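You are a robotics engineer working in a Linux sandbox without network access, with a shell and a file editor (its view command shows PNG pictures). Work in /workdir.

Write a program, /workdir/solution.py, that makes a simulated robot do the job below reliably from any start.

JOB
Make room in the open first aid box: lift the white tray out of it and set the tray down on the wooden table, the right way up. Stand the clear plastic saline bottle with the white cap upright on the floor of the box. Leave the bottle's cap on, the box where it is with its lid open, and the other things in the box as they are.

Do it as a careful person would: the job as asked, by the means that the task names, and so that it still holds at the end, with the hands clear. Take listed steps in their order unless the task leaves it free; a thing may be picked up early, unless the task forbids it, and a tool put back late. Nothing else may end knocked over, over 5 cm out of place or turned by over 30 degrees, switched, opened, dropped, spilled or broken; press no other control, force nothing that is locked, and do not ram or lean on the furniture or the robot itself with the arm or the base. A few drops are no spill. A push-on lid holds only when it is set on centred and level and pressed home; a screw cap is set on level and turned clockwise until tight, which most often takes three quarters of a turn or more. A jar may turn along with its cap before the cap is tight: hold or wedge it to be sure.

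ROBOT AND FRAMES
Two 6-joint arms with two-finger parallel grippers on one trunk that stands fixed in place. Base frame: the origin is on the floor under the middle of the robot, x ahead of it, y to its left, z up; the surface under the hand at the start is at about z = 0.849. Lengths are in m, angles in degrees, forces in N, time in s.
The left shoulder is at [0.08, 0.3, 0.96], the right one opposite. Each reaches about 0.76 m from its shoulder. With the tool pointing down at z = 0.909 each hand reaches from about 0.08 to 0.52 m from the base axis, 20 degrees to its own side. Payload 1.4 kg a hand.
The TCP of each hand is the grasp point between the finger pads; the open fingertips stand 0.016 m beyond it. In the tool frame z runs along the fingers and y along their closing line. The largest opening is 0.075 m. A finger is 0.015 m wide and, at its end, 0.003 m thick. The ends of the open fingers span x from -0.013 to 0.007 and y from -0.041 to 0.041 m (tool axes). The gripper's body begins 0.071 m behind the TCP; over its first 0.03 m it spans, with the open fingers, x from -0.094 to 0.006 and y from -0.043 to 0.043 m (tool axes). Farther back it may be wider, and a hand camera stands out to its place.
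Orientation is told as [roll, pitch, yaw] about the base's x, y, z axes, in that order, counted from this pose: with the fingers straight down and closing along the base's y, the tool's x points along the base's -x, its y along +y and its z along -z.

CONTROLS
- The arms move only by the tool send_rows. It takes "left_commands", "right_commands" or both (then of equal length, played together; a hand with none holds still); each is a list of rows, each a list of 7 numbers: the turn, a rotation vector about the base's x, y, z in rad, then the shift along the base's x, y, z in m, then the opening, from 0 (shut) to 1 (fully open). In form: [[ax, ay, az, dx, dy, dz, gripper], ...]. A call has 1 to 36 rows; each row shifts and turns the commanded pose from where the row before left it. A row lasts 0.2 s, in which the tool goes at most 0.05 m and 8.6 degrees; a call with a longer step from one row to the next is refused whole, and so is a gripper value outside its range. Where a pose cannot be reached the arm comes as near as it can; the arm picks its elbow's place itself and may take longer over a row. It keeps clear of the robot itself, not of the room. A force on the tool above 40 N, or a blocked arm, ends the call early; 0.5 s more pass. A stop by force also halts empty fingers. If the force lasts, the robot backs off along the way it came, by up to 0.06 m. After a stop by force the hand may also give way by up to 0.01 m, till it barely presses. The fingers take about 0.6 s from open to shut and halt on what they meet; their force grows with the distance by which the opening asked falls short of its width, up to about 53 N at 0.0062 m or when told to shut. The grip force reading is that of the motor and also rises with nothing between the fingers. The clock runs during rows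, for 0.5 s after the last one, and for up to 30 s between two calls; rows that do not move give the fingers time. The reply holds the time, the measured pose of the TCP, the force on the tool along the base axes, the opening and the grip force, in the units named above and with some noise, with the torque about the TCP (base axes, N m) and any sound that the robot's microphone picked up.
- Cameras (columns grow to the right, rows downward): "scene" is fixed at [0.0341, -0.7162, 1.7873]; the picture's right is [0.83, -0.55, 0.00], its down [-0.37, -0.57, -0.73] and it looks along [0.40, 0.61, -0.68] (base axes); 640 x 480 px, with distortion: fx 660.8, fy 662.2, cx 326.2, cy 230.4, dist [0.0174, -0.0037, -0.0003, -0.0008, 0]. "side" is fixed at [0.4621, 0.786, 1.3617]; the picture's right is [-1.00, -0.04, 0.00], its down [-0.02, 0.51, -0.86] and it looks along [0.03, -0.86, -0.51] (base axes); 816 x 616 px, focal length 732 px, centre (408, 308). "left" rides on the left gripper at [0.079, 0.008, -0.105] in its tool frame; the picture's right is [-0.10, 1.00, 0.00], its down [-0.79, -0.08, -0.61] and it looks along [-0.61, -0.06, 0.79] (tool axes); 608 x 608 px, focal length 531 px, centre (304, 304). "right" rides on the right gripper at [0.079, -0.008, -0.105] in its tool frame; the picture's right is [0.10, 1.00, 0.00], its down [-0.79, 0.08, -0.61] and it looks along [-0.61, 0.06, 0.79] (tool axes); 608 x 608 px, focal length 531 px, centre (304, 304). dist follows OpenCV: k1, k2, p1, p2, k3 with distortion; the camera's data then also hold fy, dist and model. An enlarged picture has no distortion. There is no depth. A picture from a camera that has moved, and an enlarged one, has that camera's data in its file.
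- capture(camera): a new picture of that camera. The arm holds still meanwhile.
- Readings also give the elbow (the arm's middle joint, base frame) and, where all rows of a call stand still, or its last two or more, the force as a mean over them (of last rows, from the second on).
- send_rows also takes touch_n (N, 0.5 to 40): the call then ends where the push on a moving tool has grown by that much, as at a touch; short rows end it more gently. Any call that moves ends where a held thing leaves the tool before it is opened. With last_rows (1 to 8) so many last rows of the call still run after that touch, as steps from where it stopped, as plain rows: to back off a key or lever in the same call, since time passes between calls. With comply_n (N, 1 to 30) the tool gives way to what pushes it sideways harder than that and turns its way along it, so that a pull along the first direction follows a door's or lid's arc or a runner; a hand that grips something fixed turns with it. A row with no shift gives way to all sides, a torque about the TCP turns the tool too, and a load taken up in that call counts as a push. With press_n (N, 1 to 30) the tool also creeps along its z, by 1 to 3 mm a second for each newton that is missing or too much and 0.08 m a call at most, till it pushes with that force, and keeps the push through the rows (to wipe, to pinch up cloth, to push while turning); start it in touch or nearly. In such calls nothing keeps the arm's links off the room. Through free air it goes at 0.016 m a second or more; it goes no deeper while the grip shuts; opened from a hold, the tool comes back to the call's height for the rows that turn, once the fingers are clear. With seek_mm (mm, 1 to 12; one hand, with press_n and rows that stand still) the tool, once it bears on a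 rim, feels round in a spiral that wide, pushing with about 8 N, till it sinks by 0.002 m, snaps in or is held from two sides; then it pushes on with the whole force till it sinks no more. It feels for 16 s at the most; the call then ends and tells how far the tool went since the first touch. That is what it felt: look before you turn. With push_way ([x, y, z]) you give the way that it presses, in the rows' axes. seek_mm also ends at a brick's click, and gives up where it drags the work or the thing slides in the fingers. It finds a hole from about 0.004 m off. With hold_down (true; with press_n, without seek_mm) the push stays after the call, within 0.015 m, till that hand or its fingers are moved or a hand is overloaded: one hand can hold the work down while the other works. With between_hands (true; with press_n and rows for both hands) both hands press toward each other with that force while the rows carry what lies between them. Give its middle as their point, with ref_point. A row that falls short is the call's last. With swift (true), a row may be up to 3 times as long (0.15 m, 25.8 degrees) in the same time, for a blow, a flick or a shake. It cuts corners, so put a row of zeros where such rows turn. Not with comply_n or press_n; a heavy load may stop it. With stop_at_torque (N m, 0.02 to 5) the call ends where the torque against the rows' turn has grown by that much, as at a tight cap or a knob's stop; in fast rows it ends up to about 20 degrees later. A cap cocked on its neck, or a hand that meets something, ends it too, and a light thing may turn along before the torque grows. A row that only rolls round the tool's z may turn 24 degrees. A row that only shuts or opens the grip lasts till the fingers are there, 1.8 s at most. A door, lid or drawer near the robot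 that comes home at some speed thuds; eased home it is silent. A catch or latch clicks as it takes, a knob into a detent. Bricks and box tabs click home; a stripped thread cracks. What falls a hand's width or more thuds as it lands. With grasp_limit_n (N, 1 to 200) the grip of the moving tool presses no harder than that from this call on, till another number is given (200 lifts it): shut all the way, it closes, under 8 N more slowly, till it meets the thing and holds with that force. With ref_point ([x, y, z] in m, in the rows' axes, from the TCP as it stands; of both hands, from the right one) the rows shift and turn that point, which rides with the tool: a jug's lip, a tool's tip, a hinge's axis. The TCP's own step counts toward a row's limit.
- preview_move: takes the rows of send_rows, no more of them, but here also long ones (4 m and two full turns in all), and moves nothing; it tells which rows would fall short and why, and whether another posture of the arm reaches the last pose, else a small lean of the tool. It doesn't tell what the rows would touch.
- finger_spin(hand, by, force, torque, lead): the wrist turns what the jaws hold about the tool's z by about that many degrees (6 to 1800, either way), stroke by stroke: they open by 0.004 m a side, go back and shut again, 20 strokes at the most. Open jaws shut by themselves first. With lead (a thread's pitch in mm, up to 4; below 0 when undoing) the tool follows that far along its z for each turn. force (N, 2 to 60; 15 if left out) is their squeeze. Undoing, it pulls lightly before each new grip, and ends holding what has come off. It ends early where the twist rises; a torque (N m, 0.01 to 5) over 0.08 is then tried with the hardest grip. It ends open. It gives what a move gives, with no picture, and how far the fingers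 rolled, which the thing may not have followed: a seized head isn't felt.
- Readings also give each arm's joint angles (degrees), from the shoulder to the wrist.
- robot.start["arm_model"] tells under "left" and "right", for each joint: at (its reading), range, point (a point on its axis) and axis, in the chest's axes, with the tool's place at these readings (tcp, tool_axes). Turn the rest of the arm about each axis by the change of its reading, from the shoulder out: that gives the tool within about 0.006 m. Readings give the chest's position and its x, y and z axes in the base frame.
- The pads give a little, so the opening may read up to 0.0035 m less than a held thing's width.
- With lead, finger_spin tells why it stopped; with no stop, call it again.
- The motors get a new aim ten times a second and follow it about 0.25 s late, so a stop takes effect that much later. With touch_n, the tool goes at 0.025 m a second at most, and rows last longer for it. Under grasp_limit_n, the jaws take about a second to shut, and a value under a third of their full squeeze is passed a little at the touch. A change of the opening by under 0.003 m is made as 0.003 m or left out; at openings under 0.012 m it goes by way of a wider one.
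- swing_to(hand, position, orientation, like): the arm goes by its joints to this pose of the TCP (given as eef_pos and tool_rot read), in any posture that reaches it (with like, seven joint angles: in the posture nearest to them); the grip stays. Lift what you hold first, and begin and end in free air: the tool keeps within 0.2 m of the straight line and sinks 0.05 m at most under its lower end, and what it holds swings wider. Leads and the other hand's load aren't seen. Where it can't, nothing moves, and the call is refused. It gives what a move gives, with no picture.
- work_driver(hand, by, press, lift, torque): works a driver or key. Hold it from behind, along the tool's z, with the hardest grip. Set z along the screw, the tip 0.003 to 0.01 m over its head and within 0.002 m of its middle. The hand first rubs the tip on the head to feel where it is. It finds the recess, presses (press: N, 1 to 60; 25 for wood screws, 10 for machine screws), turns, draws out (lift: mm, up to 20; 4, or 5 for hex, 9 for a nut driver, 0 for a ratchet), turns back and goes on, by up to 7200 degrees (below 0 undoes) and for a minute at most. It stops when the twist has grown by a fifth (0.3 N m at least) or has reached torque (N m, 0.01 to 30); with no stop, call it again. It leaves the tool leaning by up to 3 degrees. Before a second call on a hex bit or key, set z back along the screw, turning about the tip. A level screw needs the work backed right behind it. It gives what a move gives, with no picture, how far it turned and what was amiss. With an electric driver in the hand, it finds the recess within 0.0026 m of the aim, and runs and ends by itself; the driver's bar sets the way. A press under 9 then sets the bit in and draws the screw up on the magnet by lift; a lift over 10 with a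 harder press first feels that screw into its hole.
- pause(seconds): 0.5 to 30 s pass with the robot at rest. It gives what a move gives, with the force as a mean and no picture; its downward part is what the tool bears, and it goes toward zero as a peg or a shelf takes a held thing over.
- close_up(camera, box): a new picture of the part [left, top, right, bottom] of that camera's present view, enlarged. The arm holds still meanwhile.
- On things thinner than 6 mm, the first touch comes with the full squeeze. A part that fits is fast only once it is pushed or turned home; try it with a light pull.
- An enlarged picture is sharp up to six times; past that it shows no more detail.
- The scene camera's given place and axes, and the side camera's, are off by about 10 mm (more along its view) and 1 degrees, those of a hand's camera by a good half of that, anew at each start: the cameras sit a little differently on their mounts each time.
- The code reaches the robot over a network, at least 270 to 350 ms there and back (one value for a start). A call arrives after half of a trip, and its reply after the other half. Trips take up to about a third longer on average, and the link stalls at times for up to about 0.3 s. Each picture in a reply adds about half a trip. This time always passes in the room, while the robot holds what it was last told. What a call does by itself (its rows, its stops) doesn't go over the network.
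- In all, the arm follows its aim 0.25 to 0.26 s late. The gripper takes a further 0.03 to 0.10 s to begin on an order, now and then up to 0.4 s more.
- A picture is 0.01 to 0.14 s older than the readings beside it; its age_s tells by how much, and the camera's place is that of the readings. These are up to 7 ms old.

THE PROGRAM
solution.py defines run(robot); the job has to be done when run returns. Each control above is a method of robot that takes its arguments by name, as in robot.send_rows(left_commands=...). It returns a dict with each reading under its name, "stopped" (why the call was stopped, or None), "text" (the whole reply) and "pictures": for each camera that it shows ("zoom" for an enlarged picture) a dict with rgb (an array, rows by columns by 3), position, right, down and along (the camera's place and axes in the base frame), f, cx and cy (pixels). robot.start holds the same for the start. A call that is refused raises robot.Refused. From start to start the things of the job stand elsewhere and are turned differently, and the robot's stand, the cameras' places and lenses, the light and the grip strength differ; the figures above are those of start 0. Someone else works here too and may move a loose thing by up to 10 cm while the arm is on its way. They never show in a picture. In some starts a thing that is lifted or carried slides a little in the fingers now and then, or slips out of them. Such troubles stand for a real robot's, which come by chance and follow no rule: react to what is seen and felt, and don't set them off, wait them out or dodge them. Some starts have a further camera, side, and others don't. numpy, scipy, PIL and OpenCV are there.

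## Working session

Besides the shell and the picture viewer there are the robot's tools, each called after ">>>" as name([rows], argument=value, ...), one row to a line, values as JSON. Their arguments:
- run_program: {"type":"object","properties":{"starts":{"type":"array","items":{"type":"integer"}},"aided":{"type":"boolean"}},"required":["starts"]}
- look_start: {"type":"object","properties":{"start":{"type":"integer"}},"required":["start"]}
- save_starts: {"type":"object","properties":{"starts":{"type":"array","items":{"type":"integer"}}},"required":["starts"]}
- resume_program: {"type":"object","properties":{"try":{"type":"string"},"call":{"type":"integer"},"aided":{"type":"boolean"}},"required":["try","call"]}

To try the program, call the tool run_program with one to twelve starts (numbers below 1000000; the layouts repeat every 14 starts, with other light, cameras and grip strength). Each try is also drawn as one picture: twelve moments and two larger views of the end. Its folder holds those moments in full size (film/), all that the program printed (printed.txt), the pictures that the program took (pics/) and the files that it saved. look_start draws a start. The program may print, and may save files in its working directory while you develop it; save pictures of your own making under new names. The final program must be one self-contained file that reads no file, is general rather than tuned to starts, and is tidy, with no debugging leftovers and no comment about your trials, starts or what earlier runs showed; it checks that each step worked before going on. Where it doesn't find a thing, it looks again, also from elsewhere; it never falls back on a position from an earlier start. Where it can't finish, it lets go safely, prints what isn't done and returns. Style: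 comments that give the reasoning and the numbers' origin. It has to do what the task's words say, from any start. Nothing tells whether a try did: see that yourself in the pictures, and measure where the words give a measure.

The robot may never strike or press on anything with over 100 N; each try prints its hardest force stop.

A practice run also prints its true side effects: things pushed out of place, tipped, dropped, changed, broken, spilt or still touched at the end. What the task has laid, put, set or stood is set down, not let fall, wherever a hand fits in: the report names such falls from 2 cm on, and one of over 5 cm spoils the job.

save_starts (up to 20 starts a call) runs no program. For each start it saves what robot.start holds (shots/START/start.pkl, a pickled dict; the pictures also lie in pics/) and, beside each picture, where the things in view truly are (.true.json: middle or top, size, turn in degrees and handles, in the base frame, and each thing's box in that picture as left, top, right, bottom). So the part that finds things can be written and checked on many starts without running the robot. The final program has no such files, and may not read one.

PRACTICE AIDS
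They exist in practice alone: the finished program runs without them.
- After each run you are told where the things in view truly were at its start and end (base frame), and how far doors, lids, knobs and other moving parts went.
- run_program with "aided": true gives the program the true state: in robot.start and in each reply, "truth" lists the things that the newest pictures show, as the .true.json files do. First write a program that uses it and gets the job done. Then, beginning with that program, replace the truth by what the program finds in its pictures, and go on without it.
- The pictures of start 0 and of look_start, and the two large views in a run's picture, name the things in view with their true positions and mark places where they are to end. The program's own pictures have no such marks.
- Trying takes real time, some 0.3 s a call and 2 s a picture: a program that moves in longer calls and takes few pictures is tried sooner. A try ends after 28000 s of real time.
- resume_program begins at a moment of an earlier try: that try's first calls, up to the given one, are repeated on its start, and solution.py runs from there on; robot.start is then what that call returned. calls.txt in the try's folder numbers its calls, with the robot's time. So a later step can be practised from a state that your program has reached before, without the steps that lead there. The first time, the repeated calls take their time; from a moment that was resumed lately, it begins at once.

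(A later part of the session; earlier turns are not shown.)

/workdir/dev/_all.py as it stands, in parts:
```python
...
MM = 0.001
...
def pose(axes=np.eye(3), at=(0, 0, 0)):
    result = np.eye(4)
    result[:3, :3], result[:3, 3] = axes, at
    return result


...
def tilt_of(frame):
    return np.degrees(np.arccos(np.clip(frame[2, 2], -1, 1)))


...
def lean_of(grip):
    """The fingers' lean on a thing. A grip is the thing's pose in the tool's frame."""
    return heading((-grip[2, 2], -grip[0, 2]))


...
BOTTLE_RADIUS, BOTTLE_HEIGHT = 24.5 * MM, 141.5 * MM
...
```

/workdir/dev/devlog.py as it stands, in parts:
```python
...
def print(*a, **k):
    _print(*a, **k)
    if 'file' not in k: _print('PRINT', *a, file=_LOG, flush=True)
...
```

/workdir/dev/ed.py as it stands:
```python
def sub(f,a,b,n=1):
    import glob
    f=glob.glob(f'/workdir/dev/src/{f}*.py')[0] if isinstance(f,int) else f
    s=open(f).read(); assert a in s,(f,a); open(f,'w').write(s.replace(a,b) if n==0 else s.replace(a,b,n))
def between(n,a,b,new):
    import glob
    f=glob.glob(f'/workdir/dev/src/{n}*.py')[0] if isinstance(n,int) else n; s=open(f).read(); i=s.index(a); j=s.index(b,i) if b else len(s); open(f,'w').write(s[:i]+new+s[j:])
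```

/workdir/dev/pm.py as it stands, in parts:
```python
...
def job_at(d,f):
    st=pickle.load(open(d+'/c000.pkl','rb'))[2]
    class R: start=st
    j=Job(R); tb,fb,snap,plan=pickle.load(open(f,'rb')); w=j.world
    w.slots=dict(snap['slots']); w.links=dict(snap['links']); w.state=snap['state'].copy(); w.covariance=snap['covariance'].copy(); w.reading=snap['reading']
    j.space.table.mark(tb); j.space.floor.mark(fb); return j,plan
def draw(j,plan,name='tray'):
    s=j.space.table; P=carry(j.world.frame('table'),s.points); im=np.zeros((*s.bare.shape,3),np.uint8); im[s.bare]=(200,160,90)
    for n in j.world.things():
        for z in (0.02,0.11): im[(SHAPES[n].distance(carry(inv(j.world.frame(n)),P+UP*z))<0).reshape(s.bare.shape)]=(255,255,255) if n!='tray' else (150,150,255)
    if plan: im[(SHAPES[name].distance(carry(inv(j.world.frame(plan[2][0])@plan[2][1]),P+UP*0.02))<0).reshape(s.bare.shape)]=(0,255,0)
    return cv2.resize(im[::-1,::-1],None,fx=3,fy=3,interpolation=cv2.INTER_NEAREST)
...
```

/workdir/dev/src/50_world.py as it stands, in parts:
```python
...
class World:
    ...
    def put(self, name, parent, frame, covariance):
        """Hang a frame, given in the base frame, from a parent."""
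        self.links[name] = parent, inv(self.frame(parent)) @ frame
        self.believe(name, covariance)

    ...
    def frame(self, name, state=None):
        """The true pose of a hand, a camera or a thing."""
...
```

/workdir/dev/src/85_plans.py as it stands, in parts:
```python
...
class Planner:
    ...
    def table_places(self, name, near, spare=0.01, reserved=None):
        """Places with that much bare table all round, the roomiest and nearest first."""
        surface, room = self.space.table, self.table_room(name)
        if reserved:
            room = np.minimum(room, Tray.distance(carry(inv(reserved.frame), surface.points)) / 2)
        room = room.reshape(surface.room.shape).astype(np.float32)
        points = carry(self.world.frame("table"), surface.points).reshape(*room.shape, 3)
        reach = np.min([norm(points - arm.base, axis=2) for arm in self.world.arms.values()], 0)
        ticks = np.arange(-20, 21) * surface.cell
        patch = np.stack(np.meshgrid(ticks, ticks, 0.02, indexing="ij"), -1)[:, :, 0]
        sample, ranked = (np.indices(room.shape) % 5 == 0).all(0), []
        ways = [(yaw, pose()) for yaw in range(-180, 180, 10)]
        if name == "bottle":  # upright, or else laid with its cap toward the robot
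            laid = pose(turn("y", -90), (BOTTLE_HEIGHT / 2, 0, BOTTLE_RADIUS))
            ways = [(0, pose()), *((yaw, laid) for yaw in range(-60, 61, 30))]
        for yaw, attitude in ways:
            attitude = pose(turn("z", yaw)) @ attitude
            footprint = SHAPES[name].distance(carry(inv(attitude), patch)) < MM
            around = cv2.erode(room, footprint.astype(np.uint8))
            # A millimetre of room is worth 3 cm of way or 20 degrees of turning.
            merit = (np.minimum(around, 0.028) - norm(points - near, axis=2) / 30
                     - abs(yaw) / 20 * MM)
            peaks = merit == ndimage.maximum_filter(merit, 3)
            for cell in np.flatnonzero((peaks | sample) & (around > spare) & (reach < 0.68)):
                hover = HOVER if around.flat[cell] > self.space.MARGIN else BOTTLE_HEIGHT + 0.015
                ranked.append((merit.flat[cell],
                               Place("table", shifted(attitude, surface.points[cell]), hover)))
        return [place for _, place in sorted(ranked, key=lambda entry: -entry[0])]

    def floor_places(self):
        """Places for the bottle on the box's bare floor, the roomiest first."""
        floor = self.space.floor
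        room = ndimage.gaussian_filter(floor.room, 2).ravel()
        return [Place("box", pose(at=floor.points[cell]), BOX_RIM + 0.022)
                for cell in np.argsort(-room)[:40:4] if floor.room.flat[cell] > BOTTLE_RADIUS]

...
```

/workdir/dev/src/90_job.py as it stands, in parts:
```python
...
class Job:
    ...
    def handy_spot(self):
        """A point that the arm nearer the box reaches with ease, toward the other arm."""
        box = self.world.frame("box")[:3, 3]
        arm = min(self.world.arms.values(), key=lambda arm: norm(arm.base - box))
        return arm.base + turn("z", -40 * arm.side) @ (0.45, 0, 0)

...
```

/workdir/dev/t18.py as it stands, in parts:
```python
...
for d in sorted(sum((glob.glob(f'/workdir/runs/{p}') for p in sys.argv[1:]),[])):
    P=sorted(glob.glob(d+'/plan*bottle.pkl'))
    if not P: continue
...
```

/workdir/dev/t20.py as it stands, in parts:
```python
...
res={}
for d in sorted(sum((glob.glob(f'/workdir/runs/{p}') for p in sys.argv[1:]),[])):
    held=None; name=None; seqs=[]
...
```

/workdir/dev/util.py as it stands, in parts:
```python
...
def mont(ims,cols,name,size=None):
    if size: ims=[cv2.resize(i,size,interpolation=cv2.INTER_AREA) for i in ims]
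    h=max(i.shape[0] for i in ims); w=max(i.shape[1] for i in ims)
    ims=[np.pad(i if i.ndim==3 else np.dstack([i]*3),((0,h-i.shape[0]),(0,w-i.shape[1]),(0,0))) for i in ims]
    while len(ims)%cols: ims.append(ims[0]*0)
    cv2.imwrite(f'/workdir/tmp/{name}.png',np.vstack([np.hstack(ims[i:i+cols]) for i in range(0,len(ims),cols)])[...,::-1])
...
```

>>> run_program(starts=[67,68,69,70,71,72,73,74,75,76,77,78])

```text
start 67: the program ran to its end; ended at 290 s after 135 calls; force stops 0; side effects: none; picture: runs/019_start67/film.png
truly, at the start (base frame, m): white tray middle [0.482, 0.169, 0.959], turned -87.0 degrees; wooden table top [0.684, -0.144, 0.851], turned -87.0 degrees; clear saline bottle middle [0.392, -0.172, 0.92], turned -57.0 degrees; clear saline bottle cap middle [0.392, -0.172, 0.984], turned -57.0 degrees; green balm jar middle [0.451, 0.117, 0.879], turned -67.0 degrees; balm jar lid middle [0.451, 0.117, 0.901], turned -67.0 degrees; dark green carton middle [0.512, 0.127, 0.885], turned -86.0 degrees; first aid box middle [0.489, 0.105, 0.914], turned -87.0 degrees; light blue carton middle [0.511, 0.083, 0.887], turned -86.0 degrees; white tape cover middle [0.598, -0.13, 0.865], turned -67.0 degrees; tape spool middle [0.598, -0.13, 0.865], turned -67.0 degrees; gauze packet middle [0.681, -0.243, 0.856]; bandage roll middle [0.693, -0.15, 0.863]; red carrying handle middle [0.642, 0.112, 1.016], turned to 0.0 degrees (shut 0.0, open 90.0); first aid box lid middle [0.641, 0.113, 1.044], turned to 115.0 degrees (shut 0.0, open 115.0); short bandage roll middle [0.737, -0.115, 0.864]
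truly, at the end (base frame, m): white tray middle [0.408, 0.352, 0.867], turned -110.0 degrees; wooden table top [0.684, -0.144, 0.851], turned -87.0 degrees; clear saline bottle middle [0.483, 0.175, 0.923], turned -19.0 degrees; clear saline bottle cap middle [0.483, 0.175, 0.987], turned -19.0 degrees; balm jar lid middle [0.451, 0.117, 0.901], turned -67.0 degrees; green balm jar middle [0.451, 0.117, 0.879], turned -67.0 degrees; first aid box middle [0.489, 0.105, 0.914], turned -87.0 degrees; dark green carton middle [0.512, 0.127, 0.885], turned -86.0 degrees; light blue carton middle [0.511, 0.083, 0.887], turned -86.0 degrees; first aid box lid middle [0.641, 0.113, 1.044], turned to 115.0 degrees (shut 0.0, open 115.0); red latch middle [0.647, 0.113, 1.133], turned to -20.0 degrees (shut 0.0, open 80.0); red carrying handle middle [0.642, 0.112, 1.016], turned to 0.1 degrees (shut 0.0, open 90.0); white tape cover middle [0.598, -0.13, 0.865], turned -67.0 degrees; tape spool middle [0.598, -0.13, 0.865], turned -67.0 degrees
truly, parts that move: red carrying handle turns from 0 (shut) to 90 (open) degrees: 0 at the start, 0 to 0.1 on the way, 0.1 at the end; first aid box lid turns from 0 (shut) to 115 (open) degrees: 115 at the start, 115 to 115 on the way, 115 at the end; red latch turns from 0 (shut) to 80 (open) degrees: -20 at the start, -20 to -20 on the way, -20 at the end
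Done: the tray is on the table and the bottle stands in the box.

start 68: the program ran to its end; ended at 321 s after 149 calls; force stops 0; side effects: none; picture: runs/019_start68/film.png
truly, at the start (base frame, m): white tray middle [0.502, 0.095, 0.96], turned -96.0 degrees; wooden table top [0.715, -0.252, 0.853], turned -96.0 degrees; clear saline bottle middle [0.435, -0.258, 0.922], turned 173.0 degrees; clear saline bottle cap middle [0.435, -0.258, 0.985], turned 173.0 degrees; green balm jar middle [0.464, 0.048, 0.881], turned -76.0 degrees; balm jar lid middle [0.464, 0.048, 0.903], turned -76.0 degrees; dark green carton middle [0.526, 0.049, 0.887], turned -95.0 degrees; first aid box middle [0.499, 0.03, 0.915], turned -96.0 degrees; light blue carton middle [0.518, 0.005, 0.889], turned -95.0 degrees; white tape cover middle [0.632, -0.224, 0.866], turned -76.0 degrees; tape spool middle [0.632, -0.224, 0.866], turned -76.0 degrees; gauze packet middle [0.697, -0.349, 0.858]; red carrying handle middle [0.652, 0.014, 1.017], turned to 0.0 degrees (shut 0.0, open 90.0); first aid box lid middle [0.651, 0.015, 1.045], turned to 115.0 degrees (shut 0.0, open 115.0); bandage roll middle [0.723, -0.259, 0.865]
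truly, at the end (base frame, m): white tray middle [0.665, 0.249, 0.868], turned -130.0 degrees; wooden table top [0.715, -0.252, 0.853], turned -96.0 degrees; clear saline bottle middle [0.501, 0.102, 0.925], turned -155.0 degrees; clear saline bottle cap middle [0.501, 0.102, 0.988], turned -155.0 degrees; balm jar lid middle [0.464, 0.048, 0.903], turned -76.0 degrees; green balm jar middle [0.464, 0.048, 0.881], turned -76.0 degrees; first aid box middle [0.499, 0.03, 0.915], turned -96.0 degrees; dark green carton middle [0.526, 0.049, 0.887], turned -95.0 degrees
truly, parts that move: red carrying handle turns from 0 (shut) to 90 (open) degrees: 0 at the start, 0 to 0.2 on the way, 0.2 at the end; first aid box lid turns from 0 (shut) to 115 (open) degrees: 115 at the start, 115 to 115 on the way, 115 at the end; red latch turns from 0 (shut) to 80 (open) degrees: -20 at the start, -20 to -20 on the way, -20 at the end
Done: the tray is on the table and the bottle stands in the box.

start 69: the program ran to its end; ended at 336 s after 142 calls; force stops 0; side effects: none; picture: runs/019_start69/film.png
truly, at the start (base frame, m): white tray middle [0.574, 0.209, 0.959], turned -95.0 degrees; wooden table top [0.672, -0.258, 0.852], turned -95.0 degrees; clear saline bottle middle [0.359, -0.054, 0.921], turned -29.0 degrees; first aid box top [0.568, 0.145, 0.855], turned -95.0 degrees; green balm jar middle [0.536, 0.163, 0.88], turned -75.0 degrees; balm jar lid middle [0.536, 0.163, 0.902], turned -75.0 degrees; white tape cover middle [0.589, -0.231, 0.865], turned -75.0 degrees; tape spool middle [0.589, -0.231, 0.865], turned -75.0 degrees; first aid box middle [0.571, 0.145, 0.914], turned -95.0 degrees; dark green carton middle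 [0.598, 0.164, 0.886], turned -94.0 degrees; light blue carton middle [0.59, 0.12, 0.888], turned -94.0 degrees; gauze packet middle [0.654, -0.355, 0.857]; clear saline bottle cap middle [0.359, -0.054, 0.984], turned -29.0 degrees; bandage roll middle [0.68, -0.265, 0.864]; short bandage roll middle [0.728, -0.237, 0.864]; white tape cover middle [0.727, -0.195, 0.865], turned -145.0 degrees
truly, at the end (base frame, m): white tray middle [0.514, -0.105, 0.867], turned -150.0 degrees; wooden table top [0.672, -0.258, 0.852], turned -95.0 degrees; clear saline bottle middle [0.571, 0.216, 0.924], turned 11.0 degrees; first aid box top [0.568, 0.145, 0.855], turned -95.0 degrees; clear saline bottle cap middle [0.571, 0.216, 0.987], turned 11.0 degrees; balm jar lid middle [0.536, 0.163, 0.902], turned -75.0 degrees; green balm jar middle [0.536, 0.163, 0.88], turned -75.0 degrees; first aid box middle [0.571, 0.145, 0.914], turned -95.0 degrees; white tape cover middle [0.589, -0.231, 0.865], turned -75.0 degrees; tape spool middle [0.589, -0.231, 0.865], turned -75.0 degrees; dark green carton middle [0.598, 0.164, 0.886], turned -94.0 degrees; light blue carton middle [0.59, 0.12, 0.888], turned -94.0 degrees
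truly, parts that move: first aid box lid turns from 0 (shut) to 115 (open) degrees: 115 at the start, 115 to 115 on the way, 115 at the end; red carrying handle turns from 0 (shut) to 90 (open) degrees: 0 at the start, 0 to 0.1 on the way, 0.1 at the end; red latch turns from 0 (shut) to 80 (open) degrees: -20 at the start, -20 to -20 on the way, -20 at the end
Done: the tray is on the table and the bottle stands in the box.

start 70: the program ran to its end; ended at 329 s after 146 calls; force stops 0; side effects: none; picture: runs/019_start70/film.png
truly, at the start (base frame, m): white tray middle [0.567, 0.308, 0.961], turned -87.0 degrees; wooden table top [0.73, -0.15, 0.853], turned -87.0 degrees; clear saline bottle middle [0.564, -0.026, 0.922], turned -137.0 degrees; green balm jar middle [0.536, 0.256, 0.881], turned -67.0 degrees; balm jar lid middle [0.536, 0.256, 0.903], turned -67.0 degrees; first aid box middle [0.573, 0.243, 0.916], turned -87.0 degrees; dark green carton middle [0.597, 0.266, 0.887], turned -86.0 degrees; white tape cover middle [0.644, -0.135, 0.867], turned -67.0 degrees; tape spool middle [0.644, -0.135, 0.867], turned -67.0 degrees; light blue carton middle [0.595, 0.222, 0.889], turned -86.0 degrees; gauze packet middle [0.727, -0.249, 0.858]; clear saline bottle cap middle [0.564, -0.026, 0.986], turned -137.0 degrees; bandage roll middle [0.739, -0.156, 0.865]; short bandage roll middle [0.783, -0.121, 0.866]; white tape cover middle [0.776, -0.08, 0.867], turned -137.0 degrees; tape spool middle [0.776, -0.08, 0.867], turned -137.0 degrees
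truly, at the end (base frame, m): white tray middle [0.49, -0.131, 0.869], turned -150.0 degrees; wooden table top [0.73, -0.15, 0.853], turned -87.0 degrees; clear saline bottle middle [0.55, 0.316, 0.925], turned -103.0 degrees; first aid box top [0.57, 0.243, 0.856], turned -87.0 degrees; clear saline bottle cap middle [0.55, 0.316, 0.989], turned -103.0 degrees; balm jar lid middle [0.536, 0.256, 0.903], turned -67.0 degrees; green balm jar middle [0.536, 0.256, 0.881], turned -67.0 degrees; first aid box middle [0.573, 0.243, 0.916], turned -87.0 degrees; dark green carton middle [0.597, 0.266, 0.887], turned -86.0 degrees; light blue carton middle [0.596, 0.222, 0.889], turned -86.0 degrees
truly, parts that move: first aid box lid turns from 0 (shut) to 115 (open) degrees: 115 at the start, 115 to 115 on the way, 115 at the end; red carrying handle turns from 0 (shut) to 90 (open) degrees: 0 at the start, 0 to 0.2 on the way, 0.2 at the end; red latch turns from 0 (shut) to 80 (open) degrees: -20 at the start, -20 to -20 on the way, -20 at the end
Done: the tray is on the table and the bottle stands in the box.

start 71: the program ran to its end; ended at 322 s after 144 calls; force stops 0; side effects: none; picture: runs/019_start71/film.png
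truly, at the start (base frame, m): white tray middle [0.546, 0.069, 0.957], turned -93.0 degrees; wooden table top [0.674, -0.227, 0.849], turned -93.0 degrees; clear saline bottle middle [0.353, -0.207, 0.918], turned -159.0 degrees; clear saline bottle cap middle [0.353, -0.207, 0.982], turned -159.0 degrees; white tape cover middle [0.59, -0.204, 0.863], turned -73.0 degrees; tape spool middle [0.59, -0.204, 0.863], turned -73.0 degrees; gauze packet middle [0.662, -0.325, 0.854]; bandage roll middle [0.683, -0.233, 0.861]; green balm jar middle [0.51, 0.02, 0.877], turned -73.0 degrees; dark green carton middle [0.572, 0.024, 0.883], turned -92.0 degrees; first aid box middle [0.547, 0.004, 0.912], turned -93.0 degrees; light blue carton middle [0.567, -0.02, 0.885], turned -92.0 degrees; short bandage roll middle [0.73, -0.202, 0.862]; white tape cover middle [0.727, -0.161, 0.863], turned -143.0 degrees; tape spool middle [0.727, -0.161, 0.863], turned -143.0 degrees; bandage roll middle [0.792, -0.357, 0.862]
truly, at the end (base frame, m): white tray middle [0.545, 0.267, 0.865], turned -120.0 degrees; wooden table top [0.674, -0.227, 0.849], turned -93.0 degrees; clear saline bottle middle [0.543, 0.075, 0.921], turned -123.0 degrees; first aid box top [0.543, 0.004, 0.852], turned -93.0 degrees; clear saline bottle cap middle [0.543, 0.075, 0.985], turned -123.0 degrees; white tape cover middle [0.59, -0.204, 0.863], turned -73.0 degrees; tape spool middle [0.59, -0.204, 0.863], turned -73.0 degrees; balm jar lid middle [0.511, 0.02, 0.899], turned -73.0 degrees; green balm jar middle [0.511, 0.02, 0.877], turned -73.0 degrees
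truly, parts that move: first aid box lid turns from 0 (shut) to 115 (open) degrees: 115 at the start, 115 to 115 on the way, 115 at the end; red latch turns from 0 (shut) to 80 (open) degrees: -20 at the start, -20 to -20 on the way, -20 at the end; red carrying handle turns from 0 (shut) to 90 (open) degrees: 0 at the start, 0 to 0.1 on the way, 0.1 at the end
Done: the tray is on the table and the bottle stands in the box.

start 72: the program ran to its end; ended at 312 s after 140 calls; force stops 0; side effects: none; picture: runs/019_start72/film.png
truly, at the start (base frame, m): white tray middle [0.482, 0.227, 0.947], turned -89.0 degrees; wooden table top [0.728, -0.092, 0.84], turned -89.0 degrees; clear saline bottle middle [0.408, -0.022, 0.909], turned 164.0 degrees; balm jar lid middle [0.449, 0.176, 0.89], turned -69.0 degrees; green balm jar middle [0.449, 0.176, 0.868], turned -69.0 degrees; dark green carton middle [0.511, 0.184, 0.874], turned -88.0 degrees; first aid box middle [0.486, 0.162, 0.903], turned -89.0 degrees; clear saline bottle cap middle [0.408, -0.022, 0.973], turned 164.0 degrees; light blue carton middle [0.508, 0.14, 0.876], turned -88.0 degrees; white tape cover middle [0.643, -0.074, 0.854], turned -69.0 degrees; tape spool middle [0.643, -0.074, 0.853], turned -69.0 degrees; gauze packet middle [0.722, -0.19, 0.845]; red carrying handle middle [0.64, 0.165, 1.005], turned to 0.0 degrees (shut 0.0, open 90.0); first aid box lid middle [0.639, 0.165, 1.032], turned to 115.0 degrees (shut 0.0, open 115.0); bandage roll middle [0.737, -0.098, 0.852]; red latch middle [0.645, 0.165, 1.122], turned to -20.0 degrees (shut 0.0, open 80.0)
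truly, at the end (base frame, m): white tray middle [0.479, 0.402, 0.855], turned -179.0 degrees; wooden table top [0.728, -0.092, 0.84], turned -89.0 degrees; clear saline bottle middle [0.478, 0.235, 0.912], turned -165.0 degrees; first aid box top [0.483, 0.162, 0.843], turned -89.0 degrees; clear saline bottle cap middle [0.478, 0.235, 0.976], turned -165.0 degrees; balm jar lid middle [0.449, 0.176, 0.89], turned -69.0 degrees; green balm jar middle [0.449, 0.176, 0.868], turned -69.0 degrees; first aid box middle [0.486, 0.162, 0.903], turned -89.0 degrees; dark green carton middle [0.511, 0.184, 0.874], turned -88.0 degrees; light blue carton middle [0.508, 0.14, 0.876], turned -88.0 degrees; first aid box lid middle [0.639, 0.165, 1.032], turned to 115.0 degrees (shut 0.0, open 115.0); red latch middle [0.645, 0.165, 1.122], turned to -20.0 degrees (shut 0.0, open 80.0); red carrying handle middle [0.64, 0.165, 1.005], turned to 0.1 degrees (shut 0.0, open 90.0)
truly, parts that move: red carrying handle turns from 0 (shut) to 90 (open) degrees: 0 at the start, 0 to 0.1 on the way, 0.1 at the end; first aid box lid turns from 0 (shut) to 115 (open) degrees: 115 at the start, 115 to 115 on the way, 115 at the end; red latch turns from 0 (shut) to 80 (open) degrees: -20 at the start, -20 to -20 on the way, -20 at the end
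Done: the tray is on the table and the bottle stands in the box.

start 73: the program ran to its end; ended at 306 s after 140 calls; force stops 0; side effects: none; picture: runs/019_start73/film.png
truly, at the start (base frame, m): white tray middle [0.552, 0.187, 0.958], turned -95.0 degrees; wooden table top [0.653, -0.254, 0.851], turned -95.0 degrees; clear saline bottle middle [0.489, -0.222, 0.92], turned -78.0 degrees; clear saline bottle cap middle [0.489, -0.222, 0.983], turned -78.0 degrees; green balm jar middle [0.514, 0.14, 0.879], turned -75.0 degrees; balm jar lid middle [0.514, 0.14, 0.901], turned -75.0 degrees; white tape cover middle [0.57, -0.227, 0.864], turned -75.0 degrees; tape spool middle [0.57, -0.227, 0.864], turned -75.0 degrees; first aid box middle [0.55, 0.122, 0.913], turned -95.0 degrees; dark green carton middle [0.576, 0.142, 0.885], turned -94.0 degrees; light blue carton middle [0.569, 0.098, 0.887], turned -94.0 degrees; gauze packet middle [0.636, -0.351, 0.856]; bandage roll middle [0.662, -0.261, 0.863]; short bandage roll middle [0.71, -0.233, 0.863]; white tape cover middle [0.709, -0.191, 0.864], turned -145.0 degrees; tape spool middle [0.709, -0.191, 0.864], turned -145.0 degrees
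truly, at the end (base frame, m): white tray middle [0.435, -0.086, 0.866], turned -120.0 degrees; wooden table top [0.653, -0.254, 0.851], turned -95.0 degrees; clear saline bottle middle [0.548, 0.196, 0.923], turned -40.0 degrees; first aid box top [0.547, 0.123, 0.854], turned -95.0 degrees; clear saline bottle cap middle [0.548, 0.196, 0.986], turned -40.0 degrees; balm jar lid middle [0.515, 0.14, 0.901], turned -75.0 degrees; green balm jar middle [0.515, 0.14, 0.879], turned -75.0 degrees; first aid box middle [0.55, 0.122, 0.913], turned -95.0 degrees; white tape cover middle [0.57, -0.227, 0.864], turned -75.0 degrees; tape spool middle [0.57, -0.227, 0.864], turned -75.0 degrees; dark green carton middle [0.576, 0.142, 0.885], turned -94.0 degrees; light blue carton middle [0.569, 0.098, 0.887], turned -94.0 degrees
truly, parts that move: first aid box lid turns from 0 (shut) to 115 (open) degrees: 115 at the start, 115 to 115 on the way, 115 at the end; red carrying handle turns from 0 (shut) to 90 (open) degrees: 0 at the start, 0 to 0.1 on the way, 0.1 at the end; red latch turns from 0 (shut) to 80 (open) degrees: -20 at the start, -20 to -20 on the way, -20 at the end
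Done: the tray is on the table and the bottle stands in the box.

start 74: the program ran to its end; ended at 1009 s after 316 calls; force stops 0; side effects: saline bottle tipped; saline bottle was dropped, not set down; picture: runs/019_start74/film.png
truly, at the start (base frame, m): white tray middle [0.544, 0.188, 0.967], turned -83.0 degrees; wooden table top [0.736, -0.245, 0.859], turned -83.0 degrees; clear saline bottle middle [0.508, -0.185, 0.928], turned -155.0 degrees; clear saline bottle cap middle [0.508, -0.185, 0.992], turned -155.0 degrees; white tape cover middle [0.649, -0.236, 0.873], turned -63.0 degrees; tape spool middle [0.649, -0.236, 0.873], turned -63.0 degrees; green balm jar middle [0.516, 0.135, 0.887], turned -63.0 degrees; balm jar lid middle [0.516, 0.135, 0.909], turned -63.0 degrees; first aid box middle [0.554, 0.124, 0.922], turned -83.0 degrees; dark green carton middle [0.577, 0.149, 0.893], turned -82.0 degrees; light blue carton middle [0.578, 0.104, 0.895], turned -82.0 degrees; gauze packet middle [0.739, -0.344, 0.864]; bandage roll middle [0.746, -0.25, 0.872]; short bandage roll middle [0.787, -0.212, 0.872]; white tape cover middle [0.777, -0.172, 0.873], turned -133.0 degrees; tape spool middle [0.777, -0.172, 0.873], turned -133.0 degrees
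truly, at the end (base frame, m): white tray middle [0.456, -0.123, 0.875], turned -161.0 degrees; wooden table top [0.736, -0.245, 0.859], turned -83.0 degrees; balm jar lid middle [0.516, 0.135, 0.909], turned -63.0 degrees; green balm jar middle [0.516, 0.135, 0.887], turned -63.0 degrees; first aid box middle [0.554, 0.124, 0.922], turned -83.0 degrees; dark green carton middle [0.577, 0.149, 0.893], turned -82.0 degrees; light blue carton middle [0.578, 0.104, 0.895], turned -82.0 degrees
truly, parts that move: first aid box lid turns from 0 (shut) to 115 (open) degrees: 115 at the start, 115 to 115 on the way, 115 at the end; red carrying handle turns from 0 (shut) to 90 (open) degrees: 0 at the start, 0 to 0.1 on the way, 0.1 at the end; red latch turns from 0 (shut) to 80 (open) degrees: -20 at the start, -20 to -20 on the way, -20 at the end
Trouble: stopped in row 12 (left hand): the held thing left the tool; the commanded pose is now the measured one.
Trouble: the bottle has slid so far that its way must be planned anew.
Trouble: stopped in row 14 (left hand): the held thing left the tool; the commanded pose is now the measured one.
Trouble: the bottle is nowhere to be seen.
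Trouble: the bottle is nowhere to be seen.
Trouble: the bottle is nowhere to be seen.
Trouble: the bottle is nowhere to be seen.
Not done: the bottle has not been seen standing in the box.

start 75: the program ran to its end; ended at 332 s after 142 calls; force stops 0; side effects: none; picture: runs/019_start75/film.png
truly, at the start (base frame, m): white tray middle [0.466, 0.105, 0.959], turned -93.0 degrees; wooden table top [0.712, -0.233, 0.851], turned -93.0 degrees; clear saline bottle middle [0.424, -0.17, 0.92], turned 157.0 degrees; first aid box top [0.462, 0.041, 0.854], turned -93.0 degrees; clear saline bottle cap middle [0.424, -0.17, 0.984], turned 157.0 degrees; green balm jar middle [0.429, 0.057, 0.879], turned -73.0 degrees; balm jar lid middle [0.429, 0.057, 0.901], turned -73.0 degrees; white tape cover middle [0.628, -0.209, 0.865], turned -73.0 degrees; tape spool middle [0.628, -0.209, 0.865], turned -73.0 degrees; dark green carton middle [0.491, 0.06, 0.885], turned -92.0 degrees; first aid box middle [0.465, 0.04, 0.914], turned -93.0 degrees; light blue carton middle [0.485, 0.017, 0.887], turned -92.0 degrees; gauze packet middle [0.698, -0.33, 0.856]; bandage roll middle [0.721, -0.239, 0.864]; red carrying handle middle [0.618, 0.032, 1.016], turned to 0.0 degrees (shut 0.0, open 90.0); first aid box lid middle [0.617, 0.032, 1.044], turned to 115.0 degrees (shut 0.0, open 115.0)
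truly, at the end (base frame, m): white tray middle [0.517, 0.277, 0.867], turned 170.0 degrees; wooden table top [0.712, -0.233, 0.851], turned -93.0 degrees; clear saline bottle middle [0.464, 0.112, 0.923], turned -175.0 degrees; first aid box top [0.462, 0.041, 0.854], turned -93.0 degrees; clear saline bottle cap middle [0.464, 0.112, 0.987], turned -175.0 degrees; balm jar lid middle [0.429, 0.057, 0.901], turned -73.0 degrees; dark green carton middle [0.491, 0.06, 0.885], turned -92.0 degrees; first aid box middle [0.465, 0.04, 0.914], turned -93.0 degrees; green balm jar middle [0.429, 0.057, 0.879], turned -73.0 degrees; light blue carton middle [0.485, 0.017, 0.887], turned -92.0 degrees; red carrying handle middle [0.618, 0.032, 1.016], turned to 0.2 degrees (shut 0.0, open 90.0); first aid box lid middle [0.617, 0.032, 1.044], turned to 115.0 degrees (shut 0.0, open 115.0); red latch middle [0.623, 0.031, 1.133], turned to -20.0 degrees (shut 0.0, open 80.0); white tape cover middle [0.628, -0.209, 0.865], turned -73.0 degrees; tape spool middle [0.628, -0.209, 0.865], turned -73.0 degrees
truly, parts that move: red carrying handle turns from 0 (shut) to 90 (open) degrees: 0 at the start, 0 to 0.2 on the way, 0.2 at the end; first aid box lid turns from 0 (shut) to 115 (open) degrees: 115 at the start, 115 to 115 on the way, 115 at the end; red latch turns from 0 (shut) to 80 (open) degrees: -20 at the start, -20 to -20 on the way, -20 at the end
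Done: the tray is on the table and the bottle stands in the box.

start 76: the program ran to its end; ended at 287 s after 143 calls; force stops 0; side effects: none; picture: runs/019_start76/film.png
truly, at the start (base frame, m): white tray middle [0.608, 0.163, 0.952], turned -90.0 degrees; wooden table top [0.7, -0.161, 0.845], turned -90.0 degrees; clear saline bottle middle [0.462, -0.062, 0.914], turned -35.0 degrees; first aid box top [0.608, 0.098, 0.848], turned -90.0 degrees; balm jar lid middle [0.575, 0.112, 0.895], turned -70.0 degrees; green balm jar middle [0.575, 0.112, 0.873], turned -70.0 degrees; clear saline bottle cap middle [0.462, -0.062, 0.978], turned -35.0 degrees; white tape cover middle [0.615, -0.142, 0.859], turned -70.0 degrees; tape spool middle [0.615, -0.142, 0.858], turned -70.0 degrees; first aid box middle [0.611, 0.098, 0.908], turned -90.0 degrees; gauze packet middle [0.692, -0.259, 0.85]; dark green carton middle [0.636, 0.119, 0.879], turned -89.0 degrees; light blue carton middle [0.633, 0.075, 0.881], turned -89.0 degrees; bandage roll middle [0.709, -0.167, 0.857]; short bandage roll middle [0.755, -0.134, 0.858]; white tape cover middle [0.75, -0.093, 0.859], turned -140.0 degrees
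truly, at the end (base frame, m): white tray middle [0.548, 0.343, 0.86], turned -110.0 degrees; wooden table top [0.7, -0.161, 0.845], turned -90.0 degrees; clear saline bottle middle [0.607, 0.169, 0.917], turned -6.0 degrees; first aid box top [0.608, 0.098, 0.848], turned -90.0 degrees; clear saline bottle cap middle [0.607, 0.169, 0.981], turned -6.0 degrees; balm jar lid middle [0.575, 0.113, 0.895], turned -70.0 degrees; green balm jar middle [0.575, 0.113, 0.873], turned -70.0 degrees
truly, parts that move: first aid box lid turns from 0 (shut) to 115 (open) degrees: 115 at the start, 115 to 115 on the way, 115 at the end; red carrying handle turns from 0 (shut) to 90 (open) degrees: 0 at the start, 0 to 0.2 on the way, 0.2 at the end; red latch turns from 0 (shut) to 80 (open) degrees: -20 at the start, -20 to -20 on the way, -20 at the end
Done: the tray is on the table and the bottle stands in the box.

start 77: the program ran to its end; ended at 292 s after 141 calls; force stops 0; side effects: none; picture: runs/019_start77/film.png
truly, at the start (base frame, m): white tray middle [0.533, 0.134, 0.954], turned -96.0 degrees; wooden table top [0.636, -0.234, 0.847], turned -96.0 degrees; clear saline bottle middle [0.395, -0.231, 0.916], turned -64.0 degrees; first aid box top [0.527, 0.07, 0.85], turned -96.0 degrees; white tape cover middle [0.554, -0.206, 0.861], turned -76.0 degrees; tape spool middle [0.554, -0.206, 0.86], turned -76.0 degrees; gauze packet middle [0.618, -0.331, 0.852]; bandage roll middle [0.645, -0.241, 0.859]; clear saline bottle cap middle [0.395, -0.231, 0.98], turned -64.0 degrees; short bandage roll middle [0.693, -0.213, 0.86]; white tape cover middle [0.693, -0.172, 0.861], turned -146.0 degrees; tape spool middle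 [0.693, -0.172, 0.86], turned -146.0 degrees; green balm jar middle [0.495, 0.088, 0.875], turned -76.0 degrees; bandage roll middle [0.746, -0.372, 0.859]; dark green carton middle [0.557, 0.088, 0.881], turned -95.0 degrees; first aid box middle [0.53, 0.069, 0.91], turned -96.0 degrees
truly, at the end (base frame, m): white tray middle [0.481, 0.297, 0.862], turned -80.0 degrees; wooden table top [0.636, -0.234, 0.847], turned -96.0 degrees; clear saline bottle middle [0.53, 0.139, 0.919], turned -24.0 degrees; first aid box top [0.527, 0.07, 0.85], turned -96.0 degrees; clear saline bottle cap middle [0.53, 0.139, 0.983], turned -24.0 degrees; balm jar lid middle [0.495, 0.088, 0.897], turned -76.0 degrees; white tape cover middle [0.554, -0.206, 0.861], turned -76.0 degrees; tape spool middle [0.554, -0.206, 0.86], turned -76.0 degrees; green balm jar middle [0.495, 0.088, 0.875], turned -76.0 degrees; first aid box middle [0.53, 0.07, 0.91], turned -96.0 degrees; dark green carton middle [0.557, 0.088, 0.881], turned -95.0 degrees; gauze packet middle [0.618, -0.331, 0.852]; light blue carton middle [0.549, 0.045, 0.883], turned -95.0 degrees; bandage roll middle [0.645, -0.241, 0.859]
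truly, parts that move: first aid box lid turns from 0 (shut) to 115 (open) degrees: 115 at the start, 115 to 115 on the way, 115 at the end; red latch turns from 0 (shut) to 80 (open) degrees: -20 at the start, -20 to -20 on the way, -20 at the end; red carrying handle turns from 0 (shut) to 90 (open) degrees: 0 at the start, 0 to 0.1 on the way, 0.1 at the end
Done: the tray is on the table and the bottle stands in the box.

start 78: the program ran to its end; ended at 328 s after 143 calls; force stops 0; side effects: none; picture: runs/019_start78/film.png
truly, at the start (base frame, m): white tray middle [0.59, 0.199, 0.963], turned -95.0 degrees; wooden table top [0.695, -0.193, 0.856], turned -95.0 degrees; clear saline bottle middle [0.491, -0.226, 0.925], turned 86.0 degrees; green balm jar middle [0.552, 0.152, 0.884], turned -75.0 degrees; balm jar lid middle [0.552, 0.152, 0.906], turned -75.0 degrees; clear saline bottle cap middle [0.491, -0.226, 0.988], turned 86.0 degrees; first aid box middle [0.587, 0.134, 0.918], turned -95.0 degrees; dark green carton middle [0.614, 0.153, 0.89], turned -94.0 degrees; light blue carton middle [0.606, 0.109, 0.892], turned -94.0 degrees; white tape cover middle [0.613, -0.166, 0.869], turned -75.0 degrees; tape spool middle [0.613, -0.166, 0.869], turned -75.0 degrees; gauze packet middle [0.679, -0.29, 0.861]; red carrying handle middle [0.74, 0.12, 1.02], turned to 0.0 degrees (shut 0.0, open 90.0); bandage roll middle [0.704, -0.2, 0.868]; first aid box lid middle [0.739, 0.12, 1.048], turned to 115.0 degrees (shut 0.0, open 115.0)
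truly, at the end (base frame, m): white tray middle [0.476, -0.098, 0.871], turned -170.0 degrees; wooden table top [0.695, -0.193, 0.856], turned -95.0 degrees; clear saline bottle middle [0.586, 0.209, 0.928], turned 127.0 degrees; clear saline bottle cap middle [0.586, 0.209, 0.991], turned 127.0 degrees; balm jar lid middle [0.552, 0.152, 0.906], turned -75.0 degrees; green balm jar middle [0.552, 0.152, 0.884], turned -75.0 degrees; first aid box middle [0.587, 0.134, 0.918], turned -95.0 degrees; dark green carton middle [0.614, 0.153, 0.89], turned -94.0 degrees; white tape cover middle [0.613, -0.166, 0.869], turned -75.0 degrees; tape spool middle [0.613, -0.166, 0.869], turned -75.0 degrees
truly, parts that move: red carrying handle turns from 0 (shut) to 90 (open) degrees: 0 at the start, 0 to 0.1 on the way, 0.1 at the end; first aid box lid turns from 0 (shut) to 115 (open) degrees: 115 at the start, 115 to 115 on the way, 115 at the end; red latch turns from 0 (shut) to 80 (open) degrees: -20 at the start, -20 to -20 on the way, -20 at the end
Done: the tray is on the table and the bottle stands in the box.
```

View /workdir/runs/019_start74/film.png

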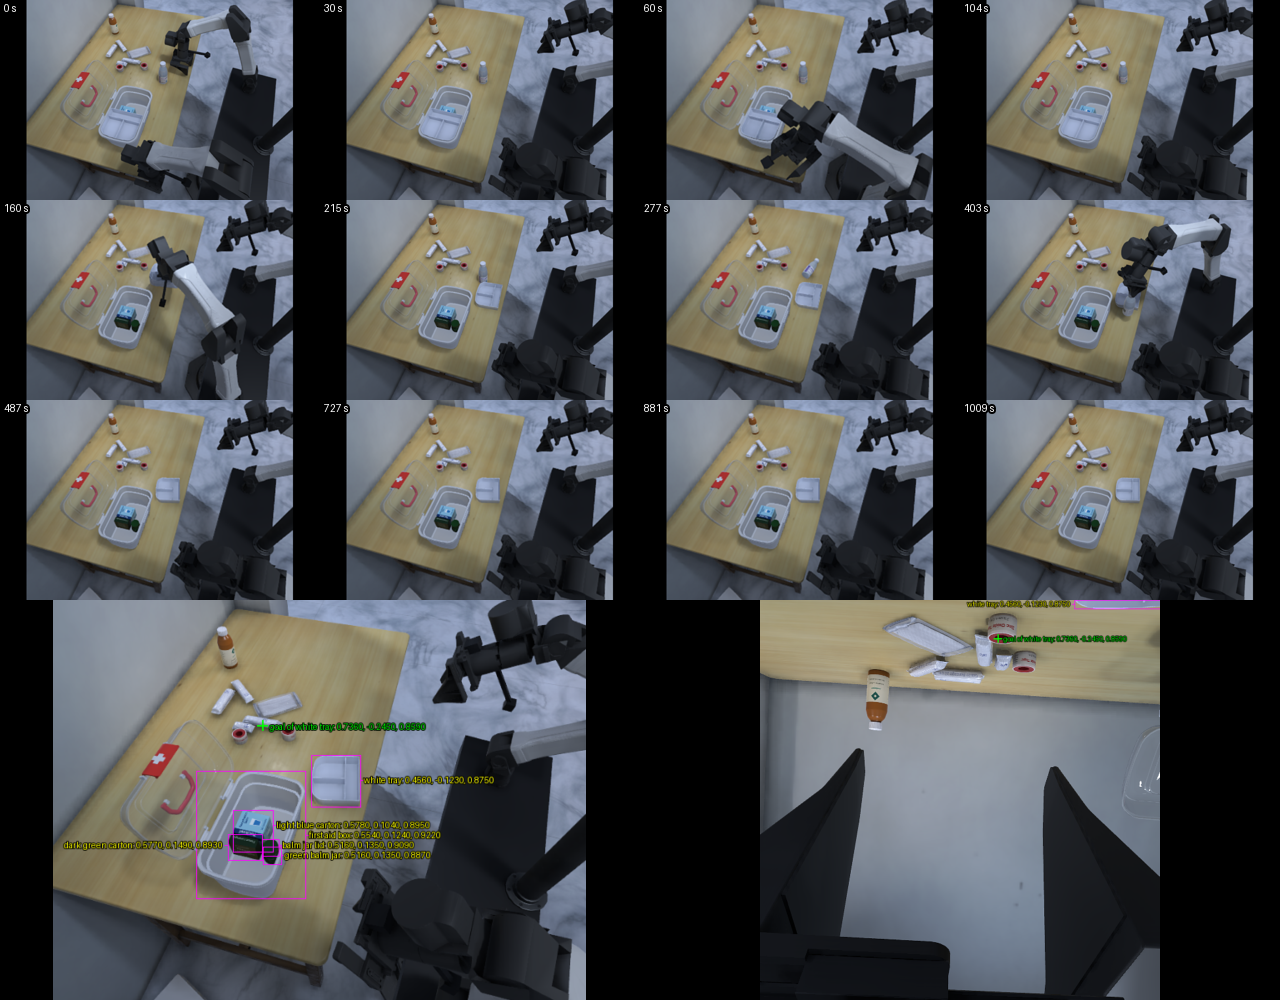

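```bash
cd /workdir; cp solution.py dev/final_v1.py; rm -rf dev/src_v6; cp -r dev/src dev/src_v6; ls runs/019_start74/pics | grep png | tr '\n' ' ' | sed 's/.png//g'
```

```text
000_left 000_right 000_scene 000_side 007_scene 008_zoom 010_zoom 011_zoom 012_zoom 014_zoom 015_scene 016_zoom 017_zoom 020_left 023_left 026_left 028_left 031_left 033_left 038_right 041_right 044_right 046_right 049_scene 050_side 054_left 057_left 059_left 063_left 064_zoom 065_zoom 069_left 070_zoom 071_zoom 072_zoom 073_zoom 074_zoom 075_zoom 076_scene 077_side 079_left 080_zoom 081_zoom 084_left 085_zoom 086_zoom 088_left 089_zoom 090_zoom 096_left 097_zoom 098_zoom 103_zoom 104_zoom 105_zoom 107_zoom 108_zoom 109_zoom 110_scene 111_side 114_left 117_left 122_left 126_left 128_left 135_zoom 136_zoom 137_zoom 139_zoom 141_right 142_zoom 143_zoom 146_right 147_scene 148_side 152_right 156_right 158_right 162_right 163_zoom 164_zoom 168_right 169_zoom 170_zoom 171_zoom 172_zoom 173_zoom 174_zoom 175_scene 176_side 178_right 179_zoom 180_zoom 182_right 183_zoom 184_zoom 185_zoom 186_zoom 187_zoom 188_zoom 189_scene 190_side 192_right 193_zoom 194_zoom 199_right 200_zoom 201_zoom 206_zoom 207_zoom 208_zoom 209_zoom 210_zoom 211_zoom 212_scene 213_side 216_left 218_left 223_left 225_left 228_left 234_zoom 235_zoom 236_zoom 237_zoom 240_left 241_zoom 242_zoom 247_right 248_zoom 249_zoom 253_left 254_zoom 255_zoom 257_left 258_zoom 259_zoom 263_right 264_zoom 265_side 267_zoom 268_zoom 269_zoom 270_zoom 272_left 273_zoom 275_zoom 278_right 279_zoom 280_zoom 284_left 285_zoom 286_zoom 288_left 289_zoom 290_zoom 294_right 295_zoom 296_side 298_zoom 299_zoom 300_zoom 301_zoom 303_left 304_zoom 305_zoom 309_right 310_zoom 311_zoom 314_left 315_zoom 316_zoom 319_left 320_zoom 321_zoom 324_right 325_zoom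 326_side 328_zoom 329_zoom 330_zoom 332_zoom 334_left 335_zoom 336_zoom 339_right 340_zoom 341_zoom 345_left 346_zoom 347_zoom 349_left 350_zoom 351_zoom 355_right 356_zoom 357_side 
```

```bash
cd /workdir; python3 - <<'EOF'
import cv2,numpy as np
ims=[cv2.resize(cv2.imread(f'runs/019_start74/pics/{n}.png'),(480,360)) for n in '147_scene 212_scene 213_side 228_left 240_left 264_zoom'.split()]
cv2.imwrite('tmp/a.png',np.vstack([np.hstack(ims[:3]),np.hstack(ims[3:])]))
EOF
```

```text
(no output)
```

View /workdir/tmp/a.png

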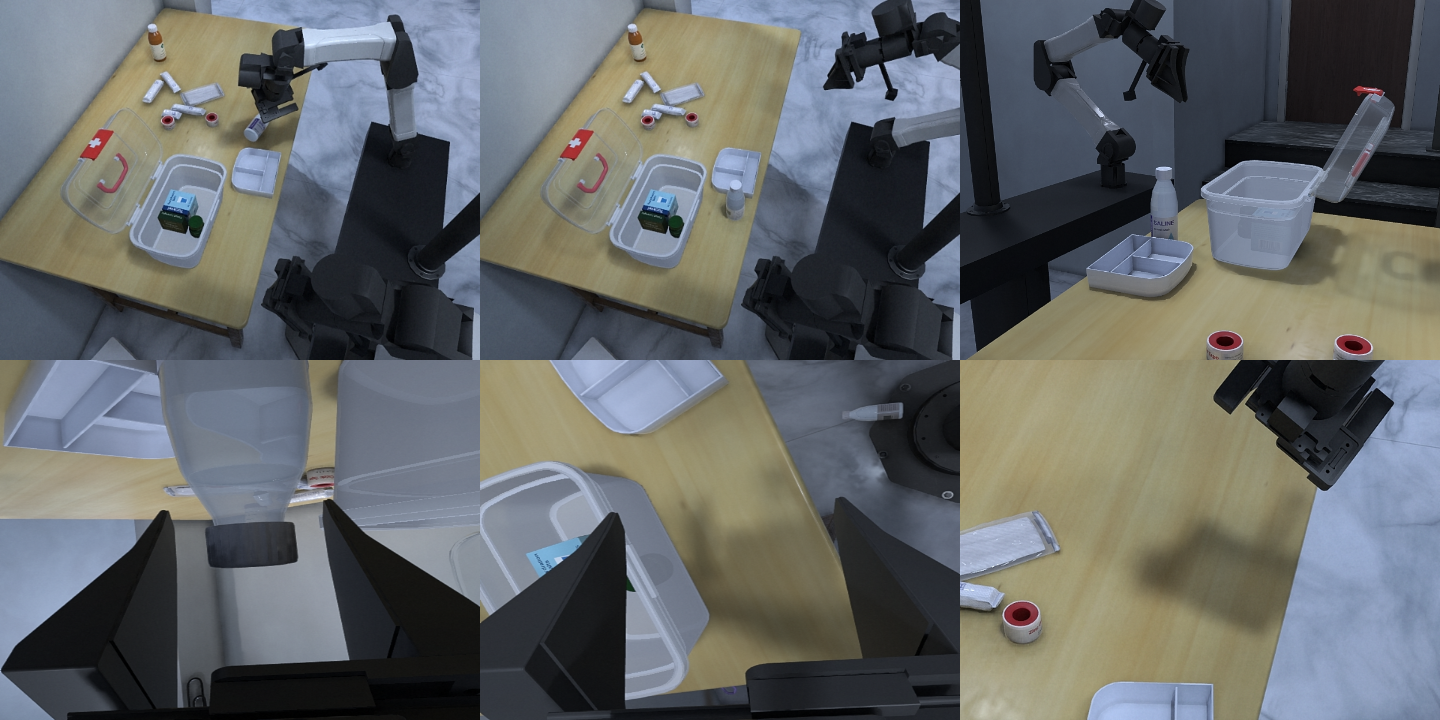

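```bash
cd /workdir/dev; export OMP_NUM_THREADS=1 OPENBLAS_NUM_THREADS=1
cat > t21.py <<'EOF'
# where would the bottle be stood on the way, and is the box served from there
from pm import *
ims=[]
for d in sorted(sum((glob.glob(f'/workdir/runs/{p}') for p in sys.argv[1:]),[])):
    for f in sorted(glob.glob(d+'/plan*bottle.pkl')):
        j,plan=job_at(d,f); w=j.world
        lying=tilt_of(w.frame('bottle'))>10
        if not lying and f!=sorted(glob.glob(d+'/plan*bottle.pkl'))[0]: continue
        places=j.planner.table_places('bottle',j.handy_spot(),0.02); p=j.planner.plan('bottle',places)
        if not p: print(d[14:],'none'); continue
        P=p.place.frame[:3,3]; s=j.space.table; i,k=np.rint((P[:2]-s.low)/s.cell).astype(int); inward=(i-np.argmax(s.bare[:,k]))*5
        im=draw(j,(p.hand,p.grip,tuple(p.place)),'bottle'); ims.append(cv2.resize(im,None,fx=.5,fy=.5))
        w.put('bottle','table',w.frame('table')@p.place.frame,0); q=j.planner.plan('bottle',j.planner.floor_places()) if tilt_of(p.place.frame)<10 else None
        print(f'{d[14:]:13s} lying={lying:d} {p.hand:5s}',(P[:2]*1e3).round(),'inward',inward,'hover',round(p.place.hover,2),'then',q and (q.hand,round(lean_of(q.grip))))
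mont(ims,4,'a')
EOF
python3 t21.py '017*' '018_start56' '014_start12' > /tmp/o.txt
python3 - <<'EOF'
from ed import *
sub(85,'''        ways = [(yaw, pose()) for yaw in range(-180, 180, 10)]
        if name == "bottle":  # upright, or else laid with its cap toward the robot
''','''        ways, far = [(yaw, pose()) for yaw in range(-180, 180, 10)], norm(points - near, axis=2)
        if name == "bottle":  # upright, or else laid with its cap toward the robot
''')
sub(85,'''            ways = [(0, pose()), *((yaw, laid) for yaw in range(-60, 61, 30))]
''','''            ways = [(0, pose()), *((yaw, laid) for yaw in range(-60, 61, 30))]
            # It could topple off the table: its own height from the edge is worth twice that way.
            inward = np.cumsum(np.maximum.accumulate(surface.bare), axis=0) * surface.cell
            far -= 2 * np.minimum(inward, BOTTLE_HEIGHT)
''')
sub(85,'''            merit = (np.minimum(around, 0.028) - norm(points - near, axis=2) / 30
                     - abs(yaw) / 20 * MM)
''','''            merit = np.minimum(around, 0.028) - far / 30 - abs(yaw) / 20 * MM
''')
EOF
python3 t21.py '017*' '018_start56' '014_start12' > /tmp/n.txt; paste -d'|' /tmp/o.txt <(cut -c23- /tmp/n.txt)
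```

```text
014_start12   lying=0 right [ 425. -150.] inward 55 hover 0.06 then ('left', 50)|right [ 510. -165.] inward 140 hover 0.06 then ('right', 65)
017_start55   lying=0 left  [425.  45.] inward 80 hover 0.06 then ('left', 50)|right [450. -15.] inward 115 hover 0.06 then ('left', 50)
017_start56   lying=0 right [415.  10.] inward 55 hover 0.06 then ('left', 45)|right [495.  10.] inward 135 hover 0.06 then ('left', 45)
017_start57   lying=0 right [405.  10.] inward 75 hover 0.06 then ('left', 55)|right [ 455. -170.] inward 135 hover 0.06 then ('left', 55)
017_start58   lying=0 right [425. -25.] inward 60 hover 0.06 then ('left', 40)|right [505. -35.] inward 135 hover 0.06 then ('left', 45)
017_start59   lying=0 right [395.  40.] inward 75 hover 0.06 then ('left', 50)|right [570. -80.] inward 260 hover 0.06 then ('left', 65)
017_start60   lying=0 right [405.  10.] inward 65 hover 0.06 then ('left', 45)|right [495. -65.] inward 140 hover 0.06 then ('left', 45)
017_start61   lying=0 right [ 410. -180.] inward 55 hover 0.06 then ('left', 50)|right [ 520. -150.] inward 165 hover 0.06 then ('right', 60)
017_start62   lying=0 right [405.  10.] inward 60 hover 0.06 then ('left', 60)|right [480. -45.] inward 135 hover 0.06 then ('left', 60)
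017_start63   lying=0 right [370.  10.] inward 80 hover 0.06 then ('left', 45)|right [ 415. -105.] inward 135 hover 0.06 then ('left', 45)
017_start63   lying=1 right [370.  10.] inward 80 hover 0.06 then ('left', 45)|right [ 415. -105.] inward 135 hover 0.06 then ('left', 50)
017_start64   lying=0 right [385.  50.] inward 75 hover 0.06 then ('left', 45)|right [ 430. -195.] inward 140 hover 0.06 then ('left', 55)
017_start65   lying=0 right [385. -10.] inward 105 hover 0.06 then ('left', 40)|right [390. -15.] inward 110 hover 0.06 then ('left', 40)
017_start65   lying=1 right [375.   0.] inward 95 hover 0.06 then ('left', 40)|right [425. -35.] inward 140 hover 0.06 then ('left', 40)
017_start65   lying=1 right [380. -10.] inward 100 hover 0.06 then ('left', 65)|right [425. -35.] inward 140 hover 0.06 then ('left', 75)
017_start66   lying=0 right [400. -15.] inward 55 hover 0.06 then ('left', 40)|right [480. -60.] inward 140 hover 0.06 then ('left', 45)
018_start56   lying=0 right [415.  10.] inward 55 hover 0.06 then ('left', 45)|right [495.  40.] inward 140 hover 0.06 then ('left', 45)
018_start56   lying=1 right [415.  10.] inward 55 hover 0.06 then ('left', 50)|right [495.  10.] inward 135 hover 0.06 then ('left', 60)
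018_start56   lying=1 right [415.  10.] inward 55 hover 0.06 then ('left', 55)|right [495.  10.] inward 135 hover 0.06 then ('left', 60)
018_start56   lying=1 left  [531.   0.] inward 170 hover 0.06 then None|left  [556.   0.] inward 195 hover 0.06 then None
018_start56   lying=1 left  [531.   0.] inward 170 hover 0.06 then None|left  [556. -25.] inward 195 hover 0.06 then None
018_start56   lying=1 right [410.  15.] inward 55 hover 0.06 then ('left', 65)|right [495.  10.] inward 140 hover 0.06 then None
```

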